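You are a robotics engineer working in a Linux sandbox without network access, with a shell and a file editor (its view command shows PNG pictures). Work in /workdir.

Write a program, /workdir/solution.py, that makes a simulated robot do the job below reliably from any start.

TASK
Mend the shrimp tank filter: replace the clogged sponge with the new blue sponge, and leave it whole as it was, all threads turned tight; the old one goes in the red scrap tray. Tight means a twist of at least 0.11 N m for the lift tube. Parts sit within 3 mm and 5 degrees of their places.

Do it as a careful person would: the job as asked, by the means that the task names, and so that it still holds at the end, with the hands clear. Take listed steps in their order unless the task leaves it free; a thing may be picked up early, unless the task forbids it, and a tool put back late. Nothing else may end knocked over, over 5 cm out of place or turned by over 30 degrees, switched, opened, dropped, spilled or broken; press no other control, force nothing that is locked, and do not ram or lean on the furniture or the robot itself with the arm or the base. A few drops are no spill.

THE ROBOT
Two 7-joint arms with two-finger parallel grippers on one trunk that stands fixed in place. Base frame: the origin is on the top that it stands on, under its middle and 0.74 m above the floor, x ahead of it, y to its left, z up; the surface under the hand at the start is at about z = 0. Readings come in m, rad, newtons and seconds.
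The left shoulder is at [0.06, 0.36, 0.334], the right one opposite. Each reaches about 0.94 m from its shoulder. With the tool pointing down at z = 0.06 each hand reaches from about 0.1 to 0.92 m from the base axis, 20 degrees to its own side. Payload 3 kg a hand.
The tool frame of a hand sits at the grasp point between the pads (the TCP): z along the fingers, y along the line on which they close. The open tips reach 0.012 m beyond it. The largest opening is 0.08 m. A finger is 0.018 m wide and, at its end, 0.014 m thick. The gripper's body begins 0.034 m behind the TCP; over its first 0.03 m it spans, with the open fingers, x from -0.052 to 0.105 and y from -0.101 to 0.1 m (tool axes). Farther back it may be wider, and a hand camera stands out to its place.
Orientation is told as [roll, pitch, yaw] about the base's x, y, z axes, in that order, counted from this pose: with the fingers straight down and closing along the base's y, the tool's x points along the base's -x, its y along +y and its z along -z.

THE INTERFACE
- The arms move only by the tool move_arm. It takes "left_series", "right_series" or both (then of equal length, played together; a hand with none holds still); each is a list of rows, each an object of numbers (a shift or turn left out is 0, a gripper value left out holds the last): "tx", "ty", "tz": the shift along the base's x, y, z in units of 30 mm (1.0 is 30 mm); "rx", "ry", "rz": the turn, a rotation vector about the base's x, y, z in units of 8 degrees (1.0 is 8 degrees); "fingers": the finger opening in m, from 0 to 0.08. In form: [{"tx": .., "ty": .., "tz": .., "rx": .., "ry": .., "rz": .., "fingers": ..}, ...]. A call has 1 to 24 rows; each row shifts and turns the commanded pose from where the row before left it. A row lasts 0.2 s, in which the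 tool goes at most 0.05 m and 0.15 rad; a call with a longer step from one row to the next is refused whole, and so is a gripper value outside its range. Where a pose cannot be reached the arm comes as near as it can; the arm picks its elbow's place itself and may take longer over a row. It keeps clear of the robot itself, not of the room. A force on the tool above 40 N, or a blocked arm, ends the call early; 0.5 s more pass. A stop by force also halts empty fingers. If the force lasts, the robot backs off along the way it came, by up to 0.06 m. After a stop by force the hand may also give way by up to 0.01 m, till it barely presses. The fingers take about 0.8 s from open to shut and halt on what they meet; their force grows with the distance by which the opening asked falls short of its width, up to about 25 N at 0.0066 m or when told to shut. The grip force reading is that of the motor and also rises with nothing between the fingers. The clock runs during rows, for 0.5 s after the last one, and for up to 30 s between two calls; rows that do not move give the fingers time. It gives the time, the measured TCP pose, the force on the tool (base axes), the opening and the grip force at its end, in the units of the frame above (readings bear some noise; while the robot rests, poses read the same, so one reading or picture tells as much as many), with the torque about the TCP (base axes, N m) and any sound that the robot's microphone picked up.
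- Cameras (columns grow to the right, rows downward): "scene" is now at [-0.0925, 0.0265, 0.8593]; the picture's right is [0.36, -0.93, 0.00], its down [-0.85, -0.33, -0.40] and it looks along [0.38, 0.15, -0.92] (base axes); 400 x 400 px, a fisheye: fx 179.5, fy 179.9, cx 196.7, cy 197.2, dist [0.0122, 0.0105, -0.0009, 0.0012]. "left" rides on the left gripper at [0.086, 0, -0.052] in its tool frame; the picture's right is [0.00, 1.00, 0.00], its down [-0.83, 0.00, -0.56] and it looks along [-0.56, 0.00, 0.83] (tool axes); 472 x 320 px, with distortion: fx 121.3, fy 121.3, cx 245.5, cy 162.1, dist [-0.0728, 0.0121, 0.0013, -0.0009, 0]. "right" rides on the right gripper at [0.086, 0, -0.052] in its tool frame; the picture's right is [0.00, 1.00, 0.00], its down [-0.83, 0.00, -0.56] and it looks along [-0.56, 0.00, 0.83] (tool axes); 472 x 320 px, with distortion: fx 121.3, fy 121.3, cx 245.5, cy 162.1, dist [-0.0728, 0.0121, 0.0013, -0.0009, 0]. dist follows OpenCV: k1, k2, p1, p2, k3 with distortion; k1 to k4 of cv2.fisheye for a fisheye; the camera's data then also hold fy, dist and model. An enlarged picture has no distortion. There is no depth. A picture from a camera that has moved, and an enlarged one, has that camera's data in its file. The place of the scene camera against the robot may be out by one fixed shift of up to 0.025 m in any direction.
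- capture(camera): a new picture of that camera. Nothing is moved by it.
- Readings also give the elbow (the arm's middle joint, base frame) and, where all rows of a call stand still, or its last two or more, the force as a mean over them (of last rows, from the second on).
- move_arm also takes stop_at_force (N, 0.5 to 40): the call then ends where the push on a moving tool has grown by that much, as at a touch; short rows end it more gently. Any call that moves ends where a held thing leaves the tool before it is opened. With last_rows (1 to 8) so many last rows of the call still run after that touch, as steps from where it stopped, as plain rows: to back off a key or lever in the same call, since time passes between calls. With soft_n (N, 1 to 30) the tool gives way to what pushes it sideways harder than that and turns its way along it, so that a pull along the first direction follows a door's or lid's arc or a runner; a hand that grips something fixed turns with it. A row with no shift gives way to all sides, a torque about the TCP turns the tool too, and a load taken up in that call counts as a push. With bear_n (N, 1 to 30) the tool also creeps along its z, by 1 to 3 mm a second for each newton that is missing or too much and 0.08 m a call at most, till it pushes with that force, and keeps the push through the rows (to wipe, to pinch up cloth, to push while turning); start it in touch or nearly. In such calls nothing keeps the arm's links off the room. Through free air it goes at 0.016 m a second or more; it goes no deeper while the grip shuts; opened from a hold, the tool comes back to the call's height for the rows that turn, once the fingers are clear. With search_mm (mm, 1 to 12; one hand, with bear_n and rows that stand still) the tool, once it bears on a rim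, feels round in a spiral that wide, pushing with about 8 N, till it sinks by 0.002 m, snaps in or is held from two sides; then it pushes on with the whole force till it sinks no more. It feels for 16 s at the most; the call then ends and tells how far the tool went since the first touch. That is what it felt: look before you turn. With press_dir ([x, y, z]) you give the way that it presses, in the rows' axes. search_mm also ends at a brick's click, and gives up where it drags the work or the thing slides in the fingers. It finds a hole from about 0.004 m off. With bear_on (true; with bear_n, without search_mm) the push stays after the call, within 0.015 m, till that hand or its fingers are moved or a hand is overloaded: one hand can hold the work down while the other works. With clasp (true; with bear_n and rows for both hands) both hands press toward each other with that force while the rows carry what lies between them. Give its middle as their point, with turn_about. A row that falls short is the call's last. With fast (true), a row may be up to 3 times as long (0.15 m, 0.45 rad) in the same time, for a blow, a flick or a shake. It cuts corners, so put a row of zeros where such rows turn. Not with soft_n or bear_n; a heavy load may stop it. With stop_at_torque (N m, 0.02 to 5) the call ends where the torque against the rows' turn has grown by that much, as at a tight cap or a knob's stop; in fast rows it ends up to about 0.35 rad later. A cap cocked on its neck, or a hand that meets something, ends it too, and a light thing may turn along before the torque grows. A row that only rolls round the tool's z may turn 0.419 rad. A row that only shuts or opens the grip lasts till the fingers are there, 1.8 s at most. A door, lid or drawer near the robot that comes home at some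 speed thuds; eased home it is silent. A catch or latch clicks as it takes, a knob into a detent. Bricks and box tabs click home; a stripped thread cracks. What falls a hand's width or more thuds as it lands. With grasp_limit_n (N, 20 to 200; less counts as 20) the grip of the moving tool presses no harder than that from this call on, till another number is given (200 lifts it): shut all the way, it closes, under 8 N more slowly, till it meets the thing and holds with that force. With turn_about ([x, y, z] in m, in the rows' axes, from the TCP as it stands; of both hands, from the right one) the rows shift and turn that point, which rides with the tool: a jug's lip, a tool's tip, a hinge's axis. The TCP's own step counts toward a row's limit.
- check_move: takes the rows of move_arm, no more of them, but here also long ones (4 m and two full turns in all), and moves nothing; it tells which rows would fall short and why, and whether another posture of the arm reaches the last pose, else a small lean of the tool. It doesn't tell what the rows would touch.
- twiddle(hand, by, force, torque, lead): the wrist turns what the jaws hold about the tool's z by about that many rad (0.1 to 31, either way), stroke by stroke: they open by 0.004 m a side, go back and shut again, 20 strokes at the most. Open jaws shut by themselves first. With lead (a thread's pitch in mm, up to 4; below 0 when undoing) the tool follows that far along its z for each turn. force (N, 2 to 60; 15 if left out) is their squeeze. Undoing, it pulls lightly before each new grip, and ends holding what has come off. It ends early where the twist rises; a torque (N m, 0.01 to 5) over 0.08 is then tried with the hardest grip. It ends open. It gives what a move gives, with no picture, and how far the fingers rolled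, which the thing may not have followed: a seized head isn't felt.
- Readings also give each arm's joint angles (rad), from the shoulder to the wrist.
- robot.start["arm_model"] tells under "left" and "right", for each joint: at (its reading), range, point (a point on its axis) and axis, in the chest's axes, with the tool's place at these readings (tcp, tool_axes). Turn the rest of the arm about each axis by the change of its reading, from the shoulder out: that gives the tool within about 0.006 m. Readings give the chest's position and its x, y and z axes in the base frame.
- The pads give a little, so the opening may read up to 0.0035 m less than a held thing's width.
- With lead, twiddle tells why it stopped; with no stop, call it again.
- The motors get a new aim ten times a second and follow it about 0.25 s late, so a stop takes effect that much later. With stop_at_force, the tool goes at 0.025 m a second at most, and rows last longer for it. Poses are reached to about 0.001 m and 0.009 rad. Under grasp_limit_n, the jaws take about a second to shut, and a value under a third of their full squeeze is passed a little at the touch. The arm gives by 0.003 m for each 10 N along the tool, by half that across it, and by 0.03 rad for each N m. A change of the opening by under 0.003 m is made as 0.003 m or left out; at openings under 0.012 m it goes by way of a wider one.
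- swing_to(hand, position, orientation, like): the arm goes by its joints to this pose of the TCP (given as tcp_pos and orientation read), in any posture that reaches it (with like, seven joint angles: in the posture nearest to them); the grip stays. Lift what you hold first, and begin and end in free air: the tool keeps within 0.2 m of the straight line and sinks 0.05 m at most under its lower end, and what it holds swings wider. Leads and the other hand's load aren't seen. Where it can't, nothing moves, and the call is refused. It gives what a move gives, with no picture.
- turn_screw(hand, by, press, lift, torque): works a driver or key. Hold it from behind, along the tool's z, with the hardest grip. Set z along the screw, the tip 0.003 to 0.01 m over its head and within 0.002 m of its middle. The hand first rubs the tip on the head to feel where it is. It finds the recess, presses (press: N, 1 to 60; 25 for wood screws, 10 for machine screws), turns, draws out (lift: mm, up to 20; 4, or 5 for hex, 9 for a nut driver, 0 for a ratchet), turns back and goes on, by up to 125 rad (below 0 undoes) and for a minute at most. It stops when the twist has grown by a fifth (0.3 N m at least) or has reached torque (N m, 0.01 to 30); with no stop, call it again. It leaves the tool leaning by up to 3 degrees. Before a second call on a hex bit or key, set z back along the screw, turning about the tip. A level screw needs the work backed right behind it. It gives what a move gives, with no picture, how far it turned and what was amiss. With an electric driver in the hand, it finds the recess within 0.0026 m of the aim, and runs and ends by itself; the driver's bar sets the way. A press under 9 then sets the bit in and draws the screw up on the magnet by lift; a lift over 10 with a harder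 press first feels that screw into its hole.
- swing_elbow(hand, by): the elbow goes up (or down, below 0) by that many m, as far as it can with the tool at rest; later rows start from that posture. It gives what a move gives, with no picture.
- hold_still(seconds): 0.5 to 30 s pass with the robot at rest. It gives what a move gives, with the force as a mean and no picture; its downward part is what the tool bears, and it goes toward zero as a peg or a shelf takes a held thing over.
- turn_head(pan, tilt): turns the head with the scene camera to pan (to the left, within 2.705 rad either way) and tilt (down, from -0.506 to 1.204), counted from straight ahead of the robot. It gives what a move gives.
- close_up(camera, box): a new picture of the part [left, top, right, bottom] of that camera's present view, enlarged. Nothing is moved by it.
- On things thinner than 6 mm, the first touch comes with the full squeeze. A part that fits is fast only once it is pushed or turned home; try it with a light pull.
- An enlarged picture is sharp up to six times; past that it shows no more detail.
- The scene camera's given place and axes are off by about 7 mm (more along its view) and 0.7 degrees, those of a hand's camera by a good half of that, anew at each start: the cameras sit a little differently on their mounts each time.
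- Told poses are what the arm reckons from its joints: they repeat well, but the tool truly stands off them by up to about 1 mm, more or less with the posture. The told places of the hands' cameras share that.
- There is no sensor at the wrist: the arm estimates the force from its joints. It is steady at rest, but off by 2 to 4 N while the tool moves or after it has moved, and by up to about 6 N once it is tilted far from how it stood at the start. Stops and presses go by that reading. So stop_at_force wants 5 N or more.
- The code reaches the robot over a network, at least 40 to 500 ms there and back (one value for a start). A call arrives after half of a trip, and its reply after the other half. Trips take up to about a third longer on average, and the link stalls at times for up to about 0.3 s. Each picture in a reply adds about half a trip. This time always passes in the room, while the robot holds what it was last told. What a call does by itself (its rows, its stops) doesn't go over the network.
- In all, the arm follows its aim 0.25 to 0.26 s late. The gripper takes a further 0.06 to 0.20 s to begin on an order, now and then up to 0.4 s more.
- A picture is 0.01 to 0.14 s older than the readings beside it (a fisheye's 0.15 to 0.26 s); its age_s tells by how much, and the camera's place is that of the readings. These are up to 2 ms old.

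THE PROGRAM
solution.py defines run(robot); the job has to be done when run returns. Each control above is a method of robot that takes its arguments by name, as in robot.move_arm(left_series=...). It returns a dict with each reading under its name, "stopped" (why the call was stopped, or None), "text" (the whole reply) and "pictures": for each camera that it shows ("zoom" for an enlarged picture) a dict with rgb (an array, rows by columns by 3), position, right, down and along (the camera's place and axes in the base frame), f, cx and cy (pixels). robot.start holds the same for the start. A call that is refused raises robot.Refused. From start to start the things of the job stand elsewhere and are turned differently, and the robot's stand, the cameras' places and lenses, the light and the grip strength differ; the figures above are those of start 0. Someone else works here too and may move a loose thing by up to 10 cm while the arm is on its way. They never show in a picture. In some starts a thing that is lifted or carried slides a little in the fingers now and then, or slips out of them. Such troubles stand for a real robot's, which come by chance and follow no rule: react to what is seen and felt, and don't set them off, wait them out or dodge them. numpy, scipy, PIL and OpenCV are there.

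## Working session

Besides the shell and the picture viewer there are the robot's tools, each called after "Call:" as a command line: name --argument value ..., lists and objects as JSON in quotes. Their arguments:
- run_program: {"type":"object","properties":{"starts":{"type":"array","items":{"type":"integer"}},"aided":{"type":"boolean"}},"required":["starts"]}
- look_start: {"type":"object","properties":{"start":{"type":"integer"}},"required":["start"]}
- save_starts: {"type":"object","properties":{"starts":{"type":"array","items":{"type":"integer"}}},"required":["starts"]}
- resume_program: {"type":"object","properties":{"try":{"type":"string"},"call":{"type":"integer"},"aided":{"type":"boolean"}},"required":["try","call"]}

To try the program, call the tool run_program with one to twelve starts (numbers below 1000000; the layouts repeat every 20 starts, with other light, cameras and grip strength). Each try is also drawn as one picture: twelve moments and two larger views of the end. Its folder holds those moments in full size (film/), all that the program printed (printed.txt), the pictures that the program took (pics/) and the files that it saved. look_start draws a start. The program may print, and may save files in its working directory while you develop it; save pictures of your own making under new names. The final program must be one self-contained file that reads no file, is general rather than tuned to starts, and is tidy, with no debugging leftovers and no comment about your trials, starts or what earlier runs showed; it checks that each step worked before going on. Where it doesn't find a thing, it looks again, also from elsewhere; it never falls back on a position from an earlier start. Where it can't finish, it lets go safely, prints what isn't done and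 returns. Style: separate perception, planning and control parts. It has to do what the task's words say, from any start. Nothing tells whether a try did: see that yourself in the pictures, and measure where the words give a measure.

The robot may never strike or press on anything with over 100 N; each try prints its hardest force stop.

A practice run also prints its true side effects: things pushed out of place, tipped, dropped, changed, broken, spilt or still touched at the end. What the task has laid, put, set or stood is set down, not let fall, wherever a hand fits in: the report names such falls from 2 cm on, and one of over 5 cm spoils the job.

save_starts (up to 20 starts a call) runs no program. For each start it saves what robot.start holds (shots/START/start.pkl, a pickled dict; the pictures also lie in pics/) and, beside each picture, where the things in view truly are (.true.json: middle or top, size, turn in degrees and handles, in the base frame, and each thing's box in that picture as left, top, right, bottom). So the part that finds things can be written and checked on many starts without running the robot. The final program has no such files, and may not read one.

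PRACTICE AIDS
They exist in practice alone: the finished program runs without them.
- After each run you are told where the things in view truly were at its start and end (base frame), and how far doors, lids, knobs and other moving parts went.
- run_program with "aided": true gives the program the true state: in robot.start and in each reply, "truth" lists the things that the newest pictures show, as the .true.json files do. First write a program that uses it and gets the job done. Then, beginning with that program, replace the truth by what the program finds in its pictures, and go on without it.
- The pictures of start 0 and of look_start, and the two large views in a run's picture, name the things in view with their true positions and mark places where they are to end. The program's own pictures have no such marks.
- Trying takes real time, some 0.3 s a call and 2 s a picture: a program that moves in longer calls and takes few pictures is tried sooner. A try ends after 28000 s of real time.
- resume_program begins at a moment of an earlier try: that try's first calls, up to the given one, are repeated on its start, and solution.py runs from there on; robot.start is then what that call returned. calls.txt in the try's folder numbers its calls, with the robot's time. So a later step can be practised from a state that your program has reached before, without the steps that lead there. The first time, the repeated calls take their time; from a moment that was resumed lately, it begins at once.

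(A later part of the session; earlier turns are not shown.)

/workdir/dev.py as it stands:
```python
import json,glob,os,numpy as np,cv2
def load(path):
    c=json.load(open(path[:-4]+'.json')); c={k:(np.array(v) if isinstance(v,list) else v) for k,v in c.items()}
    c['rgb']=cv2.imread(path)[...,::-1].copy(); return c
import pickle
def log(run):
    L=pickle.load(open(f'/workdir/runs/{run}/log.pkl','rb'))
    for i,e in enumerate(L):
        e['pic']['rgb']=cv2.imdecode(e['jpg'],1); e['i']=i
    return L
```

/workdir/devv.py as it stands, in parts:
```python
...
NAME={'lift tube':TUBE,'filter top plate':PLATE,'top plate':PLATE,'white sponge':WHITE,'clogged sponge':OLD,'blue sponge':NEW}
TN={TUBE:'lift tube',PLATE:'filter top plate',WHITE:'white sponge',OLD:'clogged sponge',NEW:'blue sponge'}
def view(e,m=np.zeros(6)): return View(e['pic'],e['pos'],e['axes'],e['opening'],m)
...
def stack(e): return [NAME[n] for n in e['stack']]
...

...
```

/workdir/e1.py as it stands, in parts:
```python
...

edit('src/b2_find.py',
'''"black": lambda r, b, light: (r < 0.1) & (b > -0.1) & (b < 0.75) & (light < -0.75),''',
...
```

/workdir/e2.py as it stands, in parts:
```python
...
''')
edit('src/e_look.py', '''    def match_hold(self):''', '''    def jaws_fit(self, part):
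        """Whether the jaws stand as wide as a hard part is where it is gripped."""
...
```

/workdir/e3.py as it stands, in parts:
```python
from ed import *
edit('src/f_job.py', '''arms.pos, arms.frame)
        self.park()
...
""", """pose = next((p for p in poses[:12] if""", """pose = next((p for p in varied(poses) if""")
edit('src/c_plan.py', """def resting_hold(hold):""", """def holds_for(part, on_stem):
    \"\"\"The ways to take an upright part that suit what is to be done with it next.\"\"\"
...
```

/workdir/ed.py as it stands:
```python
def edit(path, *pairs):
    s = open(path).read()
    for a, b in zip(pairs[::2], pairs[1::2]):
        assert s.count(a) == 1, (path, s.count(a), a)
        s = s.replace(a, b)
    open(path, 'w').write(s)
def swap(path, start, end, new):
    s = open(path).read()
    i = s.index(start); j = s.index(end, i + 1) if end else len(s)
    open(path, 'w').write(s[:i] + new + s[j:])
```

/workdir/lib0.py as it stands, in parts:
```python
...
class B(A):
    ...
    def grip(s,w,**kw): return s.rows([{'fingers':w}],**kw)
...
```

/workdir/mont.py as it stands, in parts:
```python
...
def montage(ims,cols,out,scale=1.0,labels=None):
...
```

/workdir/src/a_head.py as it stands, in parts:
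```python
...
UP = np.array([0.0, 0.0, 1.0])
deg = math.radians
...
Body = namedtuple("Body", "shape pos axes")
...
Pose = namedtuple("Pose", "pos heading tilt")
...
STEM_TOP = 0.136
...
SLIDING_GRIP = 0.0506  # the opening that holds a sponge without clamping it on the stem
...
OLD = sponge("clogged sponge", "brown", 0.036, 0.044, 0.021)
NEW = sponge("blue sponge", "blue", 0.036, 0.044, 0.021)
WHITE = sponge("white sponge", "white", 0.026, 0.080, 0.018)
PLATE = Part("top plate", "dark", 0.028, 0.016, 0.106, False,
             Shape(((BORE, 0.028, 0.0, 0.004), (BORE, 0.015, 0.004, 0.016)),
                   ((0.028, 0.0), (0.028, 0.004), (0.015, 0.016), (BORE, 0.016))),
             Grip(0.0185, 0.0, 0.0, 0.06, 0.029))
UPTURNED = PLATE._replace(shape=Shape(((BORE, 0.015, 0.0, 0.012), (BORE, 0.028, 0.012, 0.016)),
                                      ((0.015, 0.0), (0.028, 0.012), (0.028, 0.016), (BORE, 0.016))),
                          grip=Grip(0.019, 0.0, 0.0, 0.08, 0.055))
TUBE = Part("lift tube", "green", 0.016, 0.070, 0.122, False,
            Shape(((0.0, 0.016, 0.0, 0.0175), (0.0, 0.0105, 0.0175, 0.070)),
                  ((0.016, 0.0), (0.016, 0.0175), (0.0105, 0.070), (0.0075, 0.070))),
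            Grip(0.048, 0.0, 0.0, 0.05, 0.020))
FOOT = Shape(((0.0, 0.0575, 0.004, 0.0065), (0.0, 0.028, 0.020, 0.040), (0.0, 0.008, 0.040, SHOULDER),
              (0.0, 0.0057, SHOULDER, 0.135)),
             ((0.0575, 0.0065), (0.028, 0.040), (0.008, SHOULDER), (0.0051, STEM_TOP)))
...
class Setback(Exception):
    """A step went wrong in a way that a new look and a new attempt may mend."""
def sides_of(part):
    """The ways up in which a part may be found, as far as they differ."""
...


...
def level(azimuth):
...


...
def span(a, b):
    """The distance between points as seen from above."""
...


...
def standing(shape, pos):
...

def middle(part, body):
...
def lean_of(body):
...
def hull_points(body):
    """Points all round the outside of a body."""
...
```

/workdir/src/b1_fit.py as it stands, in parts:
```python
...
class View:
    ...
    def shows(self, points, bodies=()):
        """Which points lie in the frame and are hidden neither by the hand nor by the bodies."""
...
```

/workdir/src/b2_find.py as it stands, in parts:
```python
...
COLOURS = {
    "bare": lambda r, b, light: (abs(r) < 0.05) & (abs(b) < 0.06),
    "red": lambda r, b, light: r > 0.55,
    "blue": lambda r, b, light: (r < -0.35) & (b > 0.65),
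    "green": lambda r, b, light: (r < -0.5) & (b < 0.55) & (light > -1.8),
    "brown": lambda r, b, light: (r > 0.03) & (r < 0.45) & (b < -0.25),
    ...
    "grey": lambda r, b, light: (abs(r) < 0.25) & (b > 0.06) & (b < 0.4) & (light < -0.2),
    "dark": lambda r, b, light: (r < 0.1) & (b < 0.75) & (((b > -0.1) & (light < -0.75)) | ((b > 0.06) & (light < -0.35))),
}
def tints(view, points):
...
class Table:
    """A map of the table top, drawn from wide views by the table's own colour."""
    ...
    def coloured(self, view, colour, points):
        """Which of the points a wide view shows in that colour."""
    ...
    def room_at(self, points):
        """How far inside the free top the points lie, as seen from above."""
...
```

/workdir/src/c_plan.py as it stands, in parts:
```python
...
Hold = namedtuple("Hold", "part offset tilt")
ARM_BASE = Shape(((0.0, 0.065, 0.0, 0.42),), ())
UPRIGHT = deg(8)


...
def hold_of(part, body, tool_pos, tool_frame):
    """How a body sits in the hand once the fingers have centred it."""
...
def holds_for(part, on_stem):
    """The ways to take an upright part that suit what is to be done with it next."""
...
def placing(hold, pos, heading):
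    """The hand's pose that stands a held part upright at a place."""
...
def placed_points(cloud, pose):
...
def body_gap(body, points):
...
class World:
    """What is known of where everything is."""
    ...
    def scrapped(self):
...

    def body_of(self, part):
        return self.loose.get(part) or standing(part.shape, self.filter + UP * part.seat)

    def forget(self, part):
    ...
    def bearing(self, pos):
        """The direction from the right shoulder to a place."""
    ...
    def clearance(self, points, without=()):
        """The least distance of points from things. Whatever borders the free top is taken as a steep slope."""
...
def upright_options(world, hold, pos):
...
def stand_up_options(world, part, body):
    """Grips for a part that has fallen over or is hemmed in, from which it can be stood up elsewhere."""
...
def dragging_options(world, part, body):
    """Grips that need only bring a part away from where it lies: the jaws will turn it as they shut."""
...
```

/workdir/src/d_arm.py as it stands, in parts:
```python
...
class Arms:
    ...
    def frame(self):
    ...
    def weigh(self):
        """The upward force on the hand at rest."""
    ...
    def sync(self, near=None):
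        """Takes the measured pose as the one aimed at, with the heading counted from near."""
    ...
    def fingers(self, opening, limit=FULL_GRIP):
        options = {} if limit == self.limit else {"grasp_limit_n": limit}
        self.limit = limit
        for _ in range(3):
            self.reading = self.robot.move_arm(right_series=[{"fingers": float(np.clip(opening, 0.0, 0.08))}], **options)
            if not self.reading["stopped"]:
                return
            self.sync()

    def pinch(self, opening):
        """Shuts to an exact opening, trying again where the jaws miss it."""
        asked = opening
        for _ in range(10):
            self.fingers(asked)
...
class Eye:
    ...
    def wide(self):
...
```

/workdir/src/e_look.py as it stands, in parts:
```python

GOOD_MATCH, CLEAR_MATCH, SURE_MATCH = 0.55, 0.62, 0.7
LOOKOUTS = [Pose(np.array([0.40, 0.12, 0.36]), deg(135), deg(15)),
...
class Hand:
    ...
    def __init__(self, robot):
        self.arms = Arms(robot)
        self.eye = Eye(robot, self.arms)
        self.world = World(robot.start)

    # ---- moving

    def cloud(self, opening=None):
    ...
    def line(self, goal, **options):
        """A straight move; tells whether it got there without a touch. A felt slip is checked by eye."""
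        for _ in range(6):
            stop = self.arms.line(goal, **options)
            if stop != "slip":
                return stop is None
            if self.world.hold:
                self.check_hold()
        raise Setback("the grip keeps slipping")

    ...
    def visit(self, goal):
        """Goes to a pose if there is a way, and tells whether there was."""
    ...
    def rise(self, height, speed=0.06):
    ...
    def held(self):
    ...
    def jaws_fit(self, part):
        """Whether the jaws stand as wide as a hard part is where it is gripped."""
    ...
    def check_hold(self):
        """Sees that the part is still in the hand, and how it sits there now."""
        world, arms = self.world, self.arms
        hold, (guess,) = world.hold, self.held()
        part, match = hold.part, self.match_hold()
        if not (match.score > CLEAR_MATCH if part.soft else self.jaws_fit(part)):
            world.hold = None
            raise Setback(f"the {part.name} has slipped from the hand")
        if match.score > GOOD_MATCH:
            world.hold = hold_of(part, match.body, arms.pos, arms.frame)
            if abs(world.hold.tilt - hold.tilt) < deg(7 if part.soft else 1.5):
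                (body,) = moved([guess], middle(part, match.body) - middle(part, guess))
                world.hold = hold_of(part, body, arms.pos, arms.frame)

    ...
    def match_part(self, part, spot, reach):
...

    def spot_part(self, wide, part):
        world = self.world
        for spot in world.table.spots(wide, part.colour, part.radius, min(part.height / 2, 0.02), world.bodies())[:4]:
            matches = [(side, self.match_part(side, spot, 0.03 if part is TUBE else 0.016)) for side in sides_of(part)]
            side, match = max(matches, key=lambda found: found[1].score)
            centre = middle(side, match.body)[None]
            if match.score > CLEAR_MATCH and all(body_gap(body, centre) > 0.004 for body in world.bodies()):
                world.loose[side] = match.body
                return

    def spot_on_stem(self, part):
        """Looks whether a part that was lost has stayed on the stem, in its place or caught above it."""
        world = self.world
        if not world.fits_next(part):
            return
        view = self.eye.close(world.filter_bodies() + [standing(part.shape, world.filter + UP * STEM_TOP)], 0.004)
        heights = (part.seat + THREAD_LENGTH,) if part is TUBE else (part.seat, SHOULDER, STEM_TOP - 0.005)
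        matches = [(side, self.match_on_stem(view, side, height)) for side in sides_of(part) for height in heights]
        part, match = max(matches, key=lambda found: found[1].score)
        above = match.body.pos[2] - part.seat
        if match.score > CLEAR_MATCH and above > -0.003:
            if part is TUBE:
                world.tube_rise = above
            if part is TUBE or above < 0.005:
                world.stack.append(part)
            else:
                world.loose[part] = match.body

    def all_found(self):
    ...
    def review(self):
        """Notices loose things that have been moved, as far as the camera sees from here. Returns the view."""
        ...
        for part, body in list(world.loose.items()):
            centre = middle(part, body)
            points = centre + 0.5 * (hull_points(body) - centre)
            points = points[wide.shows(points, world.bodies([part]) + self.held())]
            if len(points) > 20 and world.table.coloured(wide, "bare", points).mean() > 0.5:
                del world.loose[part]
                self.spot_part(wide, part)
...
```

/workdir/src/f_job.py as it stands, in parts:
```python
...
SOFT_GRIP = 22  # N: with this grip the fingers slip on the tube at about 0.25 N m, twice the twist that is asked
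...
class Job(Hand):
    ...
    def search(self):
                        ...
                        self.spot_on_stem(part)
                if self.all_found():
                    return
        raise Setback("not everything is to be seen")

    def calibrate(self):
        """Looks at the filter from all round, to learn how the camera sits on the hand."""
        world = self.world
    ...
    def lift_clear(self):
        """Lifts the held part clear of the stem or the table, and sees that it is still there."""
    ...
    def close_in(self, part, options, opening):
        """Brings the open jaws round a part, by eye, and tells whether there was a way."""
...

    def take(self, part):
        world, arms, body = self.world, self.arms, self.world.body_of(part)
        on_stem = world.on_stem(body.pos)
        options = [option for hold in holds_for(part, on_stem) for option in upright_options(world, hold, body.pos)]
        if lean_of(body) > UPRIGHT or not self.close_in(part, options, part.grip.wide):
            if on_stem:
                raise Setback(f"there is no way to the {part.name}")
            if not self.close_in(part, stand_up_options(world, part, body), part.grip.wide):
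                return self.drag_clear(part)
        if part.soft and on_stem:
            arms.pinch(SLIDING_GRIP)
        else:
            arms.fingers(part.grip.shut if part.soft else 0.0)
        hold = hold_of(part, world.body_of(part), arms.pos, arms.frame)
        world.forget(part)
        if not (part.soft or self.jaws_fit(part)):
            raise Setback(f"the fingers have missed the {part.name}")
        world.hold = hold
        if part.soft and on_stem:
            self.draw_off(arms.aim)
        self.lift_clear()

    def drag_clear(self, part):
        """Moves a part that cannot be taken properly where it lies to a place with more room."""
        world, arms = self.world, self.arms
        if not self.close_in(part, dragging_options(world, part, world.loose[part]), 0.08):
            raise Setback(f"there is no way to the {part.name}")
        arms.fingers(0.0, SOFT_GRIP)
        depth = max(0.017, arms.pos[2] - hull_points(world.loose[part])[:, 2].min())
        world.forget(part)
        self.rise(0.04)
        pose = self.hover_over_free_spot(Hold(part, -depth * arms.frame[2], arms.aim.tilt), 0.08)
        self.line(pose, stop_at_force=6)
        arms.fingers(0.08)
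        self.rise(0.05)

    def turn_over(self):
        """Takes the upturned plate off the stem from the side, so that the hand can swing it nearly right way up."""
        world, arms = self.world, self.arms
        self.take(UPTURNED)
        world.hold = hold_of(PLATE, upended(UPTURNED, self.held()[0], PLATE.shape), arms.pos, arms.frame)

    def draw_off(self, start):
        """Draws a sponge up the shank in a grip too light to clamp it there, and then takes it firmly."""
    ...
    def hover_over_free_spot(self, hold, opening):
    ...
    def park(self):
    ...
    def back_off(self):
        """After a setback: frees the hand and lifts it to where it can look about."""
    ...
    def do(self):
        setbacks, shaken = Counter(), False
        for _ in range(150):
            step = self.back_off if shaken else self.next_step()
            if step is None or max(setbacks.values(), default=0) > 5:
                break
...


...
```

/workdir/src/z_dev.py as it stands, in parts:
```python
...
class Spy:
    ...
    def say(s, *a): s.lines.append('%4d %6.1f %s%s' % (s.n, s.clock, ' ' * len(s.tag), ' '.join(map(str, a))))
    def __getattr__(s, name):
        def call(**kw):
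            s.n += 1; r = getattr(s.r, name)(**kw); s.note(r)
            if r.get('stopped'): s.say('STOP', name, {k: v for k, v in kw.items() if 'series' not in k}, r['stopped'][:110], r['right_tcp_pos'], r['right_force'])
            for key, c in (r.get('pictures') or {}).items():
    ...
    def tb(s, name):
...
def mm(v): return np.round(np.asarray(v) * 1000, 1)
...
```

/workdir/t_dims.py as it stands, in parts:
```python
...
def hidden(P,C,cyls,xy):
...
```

```bash
cd /workdir && grep -E '==|!!|DROP|match_part' runs/026_start52/trace.txt | cut -c1-150 | sed -n 1,28p; grep -E '==|!!|DROP|match_part' runs/026_start52/trace.txt | cut -c1-150 | tail -32;  cat > t_a.py <<'EOF'
from devv import *
L=log('026_start52')
ims=[]
for e in L:
    if e['n'] in (337,338,343,344,357,358):
        v=view(e,e['mount']); print(e['n'], e['filter'], {k:(p[0]*1000).round() for k,p in e['loose'].items()}, e['truth']['filter top plate']['centre'], e['truth']['lift tube']['centre'])
        ims.append(np.ascontiguousarray(v.picture['rgb'][...,::-1]))
montage(ims,3,'m.png')
EOF
python3 t_a.py
```

```text
   0    0.0 == survey 
   7    9.0   match_part blue sponge score 0.89 err [-4.7 -1.2 -0. ] tilt 0/0
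  17   21.2 == calibrate 
  45   43.9 == unscrew 
 105  133.3 == park lift tube
 115  146.4   == DROP lift tube at [349.5 167.4   0. ] r 0.117 [[0.296, 0.167, 0.014] y109 t96]
 116  146.4  !! Setback('the lift tube has slipped from the hand')
 116  146.4 == back_off 
 118  149.5 == search 
 122  151.6   match_part lift tube score 0.74 err [-0.5 -0.   0.6] tilt 96/96
 122  151.6 == take top plate 
 136  172.6 == park top plate
 145  184.8   == DROP top plate at [321.6 133.7   0. ] r 0.151 [[1.659, -0.655, -0.732] y128 t179]
 146  184.8  !! Setback('the top plate has slipped from the hand')
 146  184.8 == back_off 
 148  188.2 == search 
 152  189.5   match_part top plate score 0.43 err [-1696.5   673.1   759.2] tilt 95/180
 153  189.5   match_part upturned score 0.37 err [-1697.5   683.5   753.6] tilt 59/180
 158  196.1   match_part top plate score 0.62 err [-1380.2   878.8   761.6] tilt 65/180
 159  196.1   match_part upturned score 0.53 err [-1377.7   871.6   755.7] tilt 64/180
 160  196.1   match_part top plate score 0.52 err [-889.   845.8  758.5] tilt 63/180
 161  196.1   match_part upturned score 0.54 err [-905.   844.2  755. ] tilt 65/180
 162  196.1   match_part top plate score 0.85 err [-1333.3   718.7   747.3] tilt 9/180
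 163  196.1   match_part upturned score 0.84 err [-1332.5   723.8   740. ] tilt 0/180
 168  205.0   match_part top plate score 0.59 err [-1379.9   864.2   768. ] tilt 92/180
 169  205.0   match_part upturned score 0.71 err [-1378.5   872.9   760.3] tilt 94/180
 169  205.0 == take white sponge 
 193  236.8  !! Setback('the white sponge has slipped from the hand')
 845 1010.7   match_part top plate score 0.30 err [-1376.    861.1   760.3] tilt 92/180
 846 1010.7   match_part upturned score 0.33 err [-1371.7   866.7   756.4] tilt 62/180
 851 1016.8   match_part top plate score 0.62 err [-943.7  883.3  758.5] tilt 67/180
 852 1016.8   match_part upturned score 0.35 err [-951.3  878.5  752.8] tilt 64/180
 853 1016.8   match_part top plate score 0.53 err [-1380.    877.4   761.4] tilt 62/180
 854 1016.8   match_part upturned score 0.55 err [-1377.2   870.2   755.8] tilt 64/180
 855 1016.8   match_part top plate score 0.87 err [-698.   591.1  759.9] tilt 90/180
 856 1016.8   match_part upturned score 0.76 err [-698.   591.3  759.6] tilt 91/180
 856 1016.8 == take top plate 
 856 1016.8  == drag_clear
 856 1016.8  !! Setback('there is no way to the top plate')
 856 1016.8 == back_off 
 858 1023.5 == take top plate 
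 858 1023.5  == drag_clear
 858 1023.5  !! Setback('there is no way to the top plate')
 858 1023.5 == back_off 
 860 1025.6 == take top plate 
 860 1025.6  == drag_clear
 860 1025.6  !! Setback('there is no way to the top plate')
 860 1025.6 == back_off 
 862 1027.8 == take top plate 
 862 1027.8  == drag_clear
 862 1027.8  !! Setback('there is no way to the top plate')
 862 1027.8 == back_off 
 864 1029.8 == take top plate 
 864 1029.8  == drag_clear
 864 1029.8  !! Setback('there is no way to the top plate')
 864 1029.8 == back_off 
 866 1032.0 == take top plate 
 866 1032.0  == drag_clear
 866 1032.0  !! Setback('there is no way to the top plate')
 866 1032.0 == give_up 
337 [ 0.34  0.28 -0.  ] {'blue sponge': array([325.,  55.,  -0.]), 'lift tube': array([330., 168.,  18.]), 'upturned': array([278., 226.,  29.]), 'white sponge': array([175., 151.,  -0.])} [1.659, -0.655, -0.732] [0.283, 0.211, 0.014]
338 [ 0.34  0.28 -0.  ] {'blue sponge': array([325.,  55.,  -0.]), 'upturned': array([278., 226.,  29.]), 'white sponge': array([175., 151.,  -0.])} [1.659, -0.655, -0.732] [0.283, 0.211, 0.014]
343 [ 0.34  0.28 -0.  ] {'blue sponge': array([325.,  55.,  -0.]), 'upturned': array([278., 226.,  29.]), 'white sponge': array([175., 151.,  -0.])} [1.659, -0.655, -0.732] [0.283, 0.211, 0.014]
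344 [ 0.34  0.28 -0.  ] {'blue sponge': array([325.,  55.,  -0.]), 'upturned': array([278., 226.,  29.]), 'white sponge': array([175., 151.,  -0.])} [1.659, -0.655, -0.732] [0.283, 0.211, 0.014]
357 [ 0.34  0.28 -0.  ] {'blue sponge': array([325.,  55.,  -0.]), 'upturned': array([278., 226.,  29.]), 'white sponge': array([175., 151.,  -0.])} [1.659, -0.655, -0.732] [0.283, 0.211, 0.014]
358 [ 0.34  0.28 -0.  ] {'blue sponge': array([325.,  55.,  -0.]), 'upturned': array([278., 226.,  29.]), 'white sponge': array([175., 151.,  -0.])} [1.659, -0.655, -0.732] [0.283, 0.211, 0.014]
```

View /workdir/m.png

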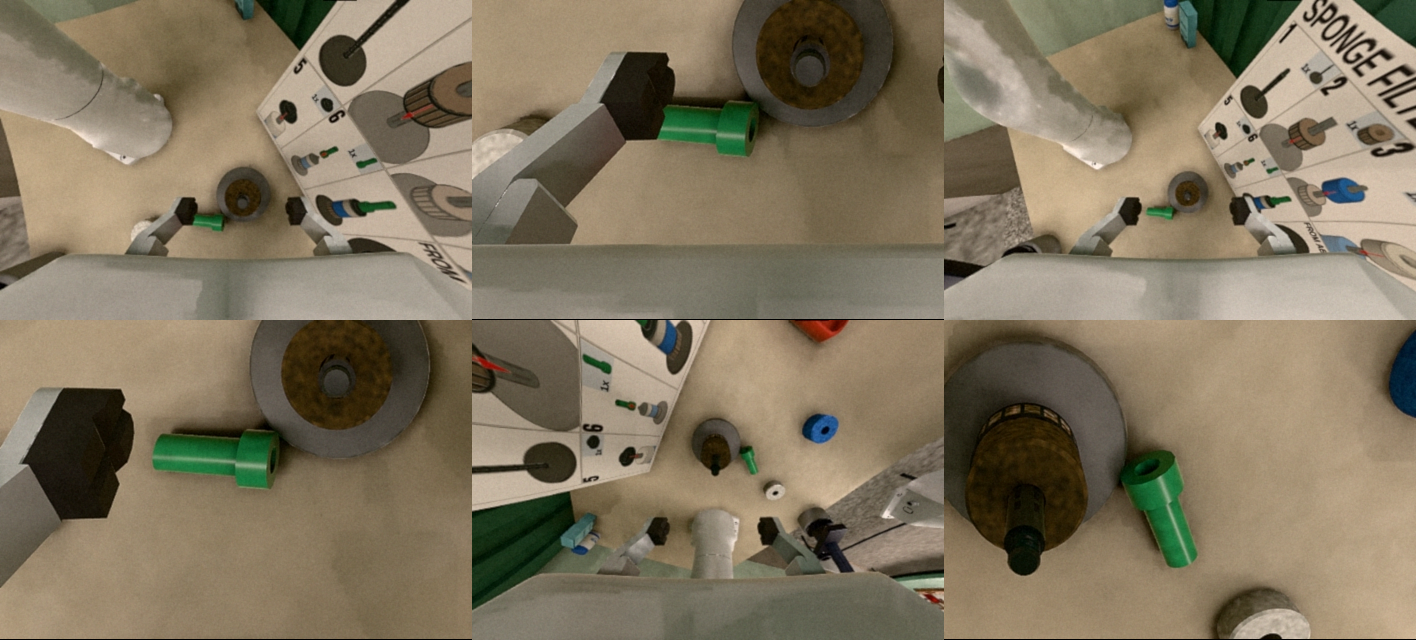

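```bash
cd /workdir && cat > t_a.py <<'EOF'
from devv import *
import glob, collections
NAME['upturned']=UPTURNED; TN[UPTURNED]='filter top plate'
res=collections.defaultdict(list)
for r in sorted(glob.glob('runs/02[36]_start*')):
    L=log(r[5:]); T=Table()
    for e in L:
        if e['pic'].get('dist') is None or e['filter'] is None: continue
        v=view(e,e['mount'])
        bodies={NAME[k]:Body(NAME[k].shape,*p) for k,p in e['loose'].items()}
        fb=[standing(FOOT,e['filter'])]+[standing(p.shape,e['filter']+UP*p.seat) for p in stack(e)]
        for p,b in bodies.items():
            c=middle(p,b)
            if np.linalg.norm(c-e['truth'][TN[p]]['centre'])>0.005 or e['held']: continue
            core=c+0.6*(hull_points(b)-c)
            seen=v.shows(core,fb+[x for q,x in bodies.items() if q is not p])
            if seen.mean()>0.7 and np.linalg.norm(v.pos-c)<0.5: res[p.name+('U' if p is UPTURNED else '')].append((round(T.coloured(v,p.colour,core[seen]).mean(),2), round(T.coloured(v,'bare',core[seen]).mean(),2), r[-11:],e['n']))
for k,x in res.items():
    x.sort(); print(k,len(x),np.percentile([a[0] for a in x],[5,10,25,50]),[(float(a),float(b),c,d) for a,b,c,d in x[:5]])
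EOF
python3 t_a.py
```

```text
Traceback (most recent call last):
  File "/workdir/t_a.py", line 10, in <module>
    bodies={NAME[k]:Body(NAME[k].shape,*p) for k,p in e['loose'].items()}
                                                      ~^^^^^^^^^
KeyError: 'loose'
```

```bash
cd /workdir && sed -i 's/runs\/02\[36\]_start/runs\/026_start/' t_a.py && python3 t_a.py
```

```text
blue sponge 159 [1. 1. 1. 1.] [(0.75, 0.0, '026_start53', 36), (0.97, 0.0, '026_start46', 41), (0.98, 0.0, '026_start51', 35), (1.0, 0.0, '026_start46', 11), (1.0, 0.0, '026_start46', 15)]
lift tube 33 [0.79 0.8  0.9  0.95] [(0.67, 0.0, '026_start46', 288), (0.78, 0.0, '026_start54', 362), (0.8, 0.0, '026_start49', 187), (0.8, 0.0, '026_start49', 298), (0.81, 0.0, '026_start49', 277)]
top plateU 5 [0.69 0.71 0.76 0.77] [(0.67, 0.0, '026_start46', 216), (0.76, 0.02, '026_start46', 288), (0.77, 0.01, '026_start46', 209), (0.79, 0.0, '026_start46', 199), (0.95, 0.0, '026_start46', 164)]
white sponge 60 [0.44 0.67 0.81 0.92] [(0.42, 0.44, '026_start49', 245), (0.42, 0.44, '026_start49', 303), (0.44, 0.47, '026_start49', 227), (0.44, 0.47, '026_start49', 263), (0.47, 0.45, '026_start49', 282)]
clogged sponge 18 [0.57 0.68 0.74 0.92] [(0.31, 0.0, '026_start51', 328), (0.62, 0.0, '026_start51', 253), (0.71, 0.0, '026_start52', 844), (0.73, 0.0, '026_start51', 344), (0.73, 0.0, '026_start52', 789)]
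top plate 21 [0.3  0.32 0.52 0.71] [(0.22, 0.0, '026_start54', 314), (0.3, 0.0, '026_start54', 383), (0.32, 0.0, '026_start54', 336), (0.34, 0.0, '026_start54', 343), (0.4, 0.0, '026_start54', 362)]
```

```bash
cd /workdir && cat > t_b.py <<'EOF'
from devv import *
import glob, collections
for r in sorted(glob.glob('runs/02[36]_start*'))+['runs/020_start42','runs/019_start56']:
    L=log(r[5:]); T=Table(); out=[]
    for e in L:
        if e['pic'].get('dist') is None or e.get('filter') is None or 'filter top plate' not in e['fresh']: continue
        t=e['truth']['filter top plate']
        if t['centre'][2]>0.02 or t['centre'][2]<0 or min(t['tilt'],180-t['tilt'])>5: continue
        v=view(e,e['mount']); p=PLATE if t['tilt']<90 else UPTURNED
        b=standing(p.shape,np.array(t['centre'])-UP*.008); c=middle(p,b)
        core=c+0.6*(hull_points(b)-c)
        seen=v.shows(core,[standing(FOOT,e['filter'])])
        patch=T.patch[v.shows(T.patch)]
        if seen.mean()>0.9 and np.linalg.norm(v.pos-c)<0.5 and len(patch)>30:
            x=tints(v,core[seen])-np.median(tints(v,patch),0)
            out.append(np.r_[np.median(x,0),COLOURS['dark'](*x.T).mean()])
    if out: out=np.array(out); print(r[-11:],len(out),'min',out.min(0),'med',np.median(out,0),'max',out.max(0))
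EOF
python3 t_b.py
```

```text
023_start40 2 min [-0.88  0.36 -2.19  0.65] med [-0.81  0.47 -2.09  0.69] max [-0.74  0.59 -1.99  0.73]
023_start41 6 min [-1.6  -0.35 -2.76  0.  ] med [-0.47  0.12 -1.72  0.72] max [-0.18  1.61 -1.48  0.83]
023_start44 6 min [-1.39 -0.58 -2.2   0.  ] med [-0.42 -0.08 -1.88  0.45] max [-0.08  1.46 -1.64  0.75]
023_start45 4 min [-0.17 -0.14 -1.86  0.44] med [-0.15  0.08 -1.37  0.71] max [-0.08  0.08 -1.33  0.74]
023_start46 3 min [-0.63  0.14 -1.55  0.21] med [-0.08  0.14 -0.53  0.93] max [-0.08  0.19 -0.11  0.95]
023_start48 4 min [-0.75 -0.07 -2.05  0.61] med [-0.58  0.01 -1.99  0.68] max [-0.15  0.07 -1.61  0.71]
026_start46 15 min [-0.72 -0.36 -2.32  0.05] med [-0.38  0.03 -1.39  0.82] max [-0.11  0.08 -0.95  0.97]
026_start49 7 min [-0.37 -0.05 -1.7   0.54] med [-0.12  0.05 -1.08  0.91] max [-0.11  0.07 -1.02  0.94]
026_start51 8 min [-1.14 -0.03 -2.67  0.65] med [-0.37  0.1  -1.37  0.79] max [-0.09  0.34 -0.87  0.95]
026_start54 11 min [-0.46 -0.19 -2.05  0.34] med [-0.26 -0.04 -1.47  0.69] max [-0.11  0.05 -1.24  0.84]Traceback (most recent call last):
  File "/workdir/t_b.py", line 4, in <module>
    L=log(r[5:]); T=Table(); out=[]
  File "/workdir/dev.py", line 7, in log
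    L=pickle.load(open(f'/workdir/runs/{run}/log.pkl','rb'))
                  ~~~~^^^^^^^^^^^^^^^^^^^^^^^^^^^^^^^^^^^^^
FileNotFoundError: [Errno 2] No such file or directory: '/workdir/runs/020_start42/log.pkl'
```

```bash
cd /workdir && cp -r src src_bak_ctx7 && cat > e4.py <<'EOF'
from ed import *
edit('src/b2_find.py',
 '''"dark": lambda r, b, light: (r < 0.1) & (b < 0.75) & (((b > -0.1) & (light < -0.75)) | ((b > 0.06) & (light < -0.35))),''',
 '''"dark": lambda r, b, light: (r < 0.1) & (b < 0.75) & ((light < -0.75) | ((b > 0.06) & (light < -0.35))),''')
edit('src/e_look.py',
 'GOOD_MATCH, CLEAR_MATCH, SURE_MATCH = 0.55, 0.62, 0.7', 'FAINT_MATCH, GOOD_MATCH, CLEAR_MATCH, SURE_MATCH = 0.49, 0.55, 0.62, 0.7',
 'if not (match.score > CLEAR_MATCH if part.soft', 'if not (match.score > FAINT_MATCH if part.soft',
 '''        self.world = World(robot.start)
''', '''        self.world = World(robot.start)
        self.demand = SURE_MATCH
''')
swap('src/e_look.py', '    def spot_part(self, wide, part):', '    def spot_on_stem(self, part):', '''    def share(self, wide, colour, part, body):
        """How much of a body's place a wide view shows in that colour; nothing if the place is mostly hidden."""
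        world, centre = self.world, middle(part, body)
        core = centre + 0.55 * (hull_points(body) - centre)
        seen = wide.shows(core, world.bodies([part]) + self.held())
        return world.table.coloured(wide, colour, core[seen]).mean() if seen.mean() > 0.45 else 0.0

    def believable(self, wide, part, body):
        """Whether a body is well in view, of the part's colour, and on the free top beside the other things."""
        world, centre = self.world, middle(part, body)[None]
        return (wide.shows(hull_points(body)).mean() > 0.75 and self.share(wide, part.colour, part, body) > 0.3
                and (not world.mapped or world.table.room_at(centre)[0] > 0.005)
                and all(body_gap(other, centre) > 0.004 for other in world.bodies()))

    def spot_part(self, wide, part):
        world = self.world
        spots = world.table.spots(wide, part.colour, part.radius, min(part.height / 2, 0.02), world.bodies())
        for spot in spots[span(spots, world.right_shoulder) < REACH][:4]:
            matches = [(side, self.match_part(side, spot, 0.03 if part is TUBE else 0.016)) for side in sides_of(part)]
            side, match = max(matches, key=lambda found: found[1].score)
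            if match.score > self.demand and self.believable(wide, side, match.body):
                world.loose[side] = match.body
                return

''')
edit('src/e_look.py', '''            centre = middle(part, body)
            points = centre + 0.5 * (hull_points(body) - centre)
            points = points[wide.shows(points, world.bodies([part]) + self.held())]
            if len(points) > 20 and world.table.coloured(wide, "bare", points).mean() > 0.5:
''', '''            if self.share(wide, "bare", part, body) > 0.6:
''')
edit('src/c_plan.py', '''UPRIGHT = deg(8)
''', '''REACH = 0.86
UPRIGHT = deg(8)
''', '''    def body_of(self, part):''', '''    def neighbours(self, part):
        """The loose parts that lie close to one, the nearest first."""
        centre = middle(part, self.loose[part])
        gaps = {other: span(middle(other, body), centre) for other, body in self.loose.items()
                if other is not part and not (other is OLD and self.scrapped())}
        return sorted((other for other in gaps if gaps[other] < 0.13), key=gaps.get)

    def body_of(self, part):''')
edit('src/f_job.py', '''                if self.all_found():
                    return
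        raise Setback("not everything is to be seen")
''', '''                if self.all_found():
                    self.demand = SURE_MATCH
                    return
        self.demand = CLEAR_MATCH
        raise Setback("not everything is to be seen")
''')
swap('src/f_job.py', '    def take(self, part):', '    def turn_over(self):', '''    def take(self, part):
        """Picks a part up. If it is hemmed in, it or else a neighbour is first moved away."""
        world = self.world
        if self.pick_up(part):
            return
        if not world.on_stem(world.body_of(part).pos):
            if any(self.pick_up(other) or self.drag_clear(other) for other in [part, *world.neighbours(part)]):
                return
            world.forget(part)
        raise Setback(f"there is no way to the {part.name}")

    def pick_up(self, part):
        """Takes a part so that it can be stood upright, and tells whether there was a way."""
        world, arms, body = self.world, self.arms, self.world.body_of(part)
        on_stem = world.on_stem(body.pos)
        options = [option for hold in holds_for(part, on_stem) for option in upright_options(world, hold, body.pos)]
        if lean_of(body) > UPRIGHT or not self.close_in(part, options, part.grip.wide):
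            if on_stem or not self.close_in(part, stand_up_options(world, part, body), part.grip.wide):
                return False
        if part.soft and on_stem:
            arms.pinch(SLIDING_GRIP)
        else:
            arms.fingers(part.grip.shut if part.soft else 0.0)
        hold = hold_of(part, world.body_of(part), arms.pos, arms.frame)
        world.forget(part)
        if not (part.soft or self.jaws_fit(part)):
            raise Setback(f"the fingers have missed the {part.name}")
        world.hold = hold
        if part.soft and on_stem:
            self.draw_off(arms.aim)
        self.lift_clear()
        return True

    def drag_clear(self, part):
        """Moves a part in whatever grip can be had to a place with more room, and tells whether there was a way."""
        world, arms = self.world, self.arms
        if not self.close_in(part, dragging_options(world, part, world.loose[part]), 0.08):
            return False
        arms.fingers(0.0, SOFT_GRIP)
        depth = max(0.017, arms.pos[2] - hull_points(world.loose[part])[:, 2].min())
        world.forget(part)
        self.rise(0.04)
        pose = self.hover_over_free_spot(Hold(part, -depth * arms.frame[2], arms.aim.tilt), 0.08)
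        self.line(pose, stop_at_force=6)
        arms.fingers(0.08)
        self.rise(0.05)
        return True

''')
edit('src/f_job.py', '''        if self.pick_up(part):
            return
        if not world.on_stem(world.body_of(part).pos):
            if any(self.pick_up(other) or self.drag_clear(other) for other in [part, *world.neighbours(part)]):
                return
            world.forget(part)
        raise Setback(f"there is no way to the {part.name}")
''', '''        if world.on_stem(world.body_of(part).pos):
            if self.pick_up(part):
                return
        elif any(self.pick_up(other) or self.drag_clear(other) for other in [part, *world.neighbours(part)]):
            return
        else:
            world.forget(part)
        raise Setback(f"there is no way to the {part.name}")
''', '''        try:
            if self.world.hold:
                self.park()''', '''        try:
            self.back_off()
            if self.world.hold:
                self.park()''', 'for _ in range(150):', 'for _ in range(200):', 'default=0) > 5', 'default=0) > 8')
edit('src/d_arm.py', '''            if not self.reading["stopped"]:
                return
            self.sync()

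    def pinch''', '''            if not self.reading["stopped"]:
                return
            self.reading = self.robot.hold_still(seconds=0.8)
            self.sync()
            if abs(self.opening - opening) < 0.002:
                return

    def pinch''')
edit('src/z_dev.py', '''            if r.get('stopped'): s.say(''', '''            if name == 'hold_still' and kw['seconds'] == 0.8 or name == 'move_arm' and 0.044 < (kw.get('right_series') or [{}])[0].get('fingers', 0) < 0.053 and s.tag[:1] != ['tighten']: s.say('JAW', kw.get('right_series'), r['right_opening'], r['right_finger_force'], 'stopped' if r.get('stopped') else '')
            elif r.get('stopped'): s.say(''', "r['stopped'][:110]", "r['stopped'][:70]")
EOF
python3 e4.py && cat > src/x_drop.py <<'EOF'


DROP_SEED, DROP_MAX = 2, 2
def PREPARE(spy, job):
    w, a = job.world, job.arms
    rng = np.random.default_rng(int(spy.start['pictures']['right']['rgb'].sum()) % 100000 + DROP_SEED)
    chances = [(TUBE, 'park'), (PLATE, 'park'), (WHITE, 'park'), (OLD, 'scrap'), (NEW, 'mount'), (WHITE, 'mount'), (PLATE, 'mount'), (TUBE, 'mount')]
    p = np.array([1, 2, 1, 1.5, 1.5, 1, 2, 1.]); todo = [chances[k] for k in rng.choice(8, DROP_MAX, replace=False, p=p / p.sum())]
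    follow, state = job.follow, dict(busy=False)
    def drop(h, note):
        a.fingers(0.08); a.weigh(); a.weigh(); a.fingers(0.0 if not h.part.soft else 0.046); job.eye.wide()
        spy.say('== DROP', h.part.name, note, 'at', mm(a.pos), 'r %.3f' % span(a.pos, w.filter), spy.tb(TN[h.part])); state['busy'] = False
        job.check_hold()
        raise Setback('dropped but believed held')
    def follow2(route):
        h = w.hold
        if h and spy.tag and not state['busy'] and (h.part, spy.tag[0]) in todo and route:
            todo.remove((h.part, spy.tag[0])); state['busy'] = True
            if rng.random() < 0.3:      # just beside the stem's top
                pose = placing(h, w.filter + rng.uniform(0.006, 0.022) * level(rng.uniform(0, 2 * math.pi)) + UP * (STEM_TOP + 0.018), w.bearing(w.filter) + deg(rng.uniform(80, 120)))
                if job.visit(pose): drop(h, 'stem')
            for k in range(60):
                r = rng.uniform(0.07, 0.11) if rng.random() < 0.45 else rng.uniform(0.11, 0.22)
                pos = w.filter + r * level(rng.uniform(0, 2 * math.pi))
                if w.table.room_at(pos[None])[0] < 0.13 or span(pos, w.left_shoulder) < 0.2 or span(pos, 0) < 0.18: continue
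                tilt = deg(rng.uniform(-45, -25)) if h.part.soft else deg(rng.uniform(15, 45)) if h.part is TUBE else deg(rng.uniform(100, 112)) if k < 45 else 0.5
                for z in (0.07, 0.09, 0.11, 0.13):
                    pose = Pose(pos + UP * z, w.bearing(pos) + deg(rng.uniform(60, 130) if h.part is not TUBE else rng.uniform(80, 330)), tilt)
                    pts = placed_points(job.cloud(0.08), pose)
                    if w.clearance(pts) > 0.01 and pts[:, 2].min() > 0.02:
                        if job.visit(pose): drop(h, 'tilted')
                        break
            state['busy'] = False
        follow(route)
    job.follow = follow2
EOF
python3 build.py z_dev x_drop && python3 -c "import solution"
```

```text
(no output)
```

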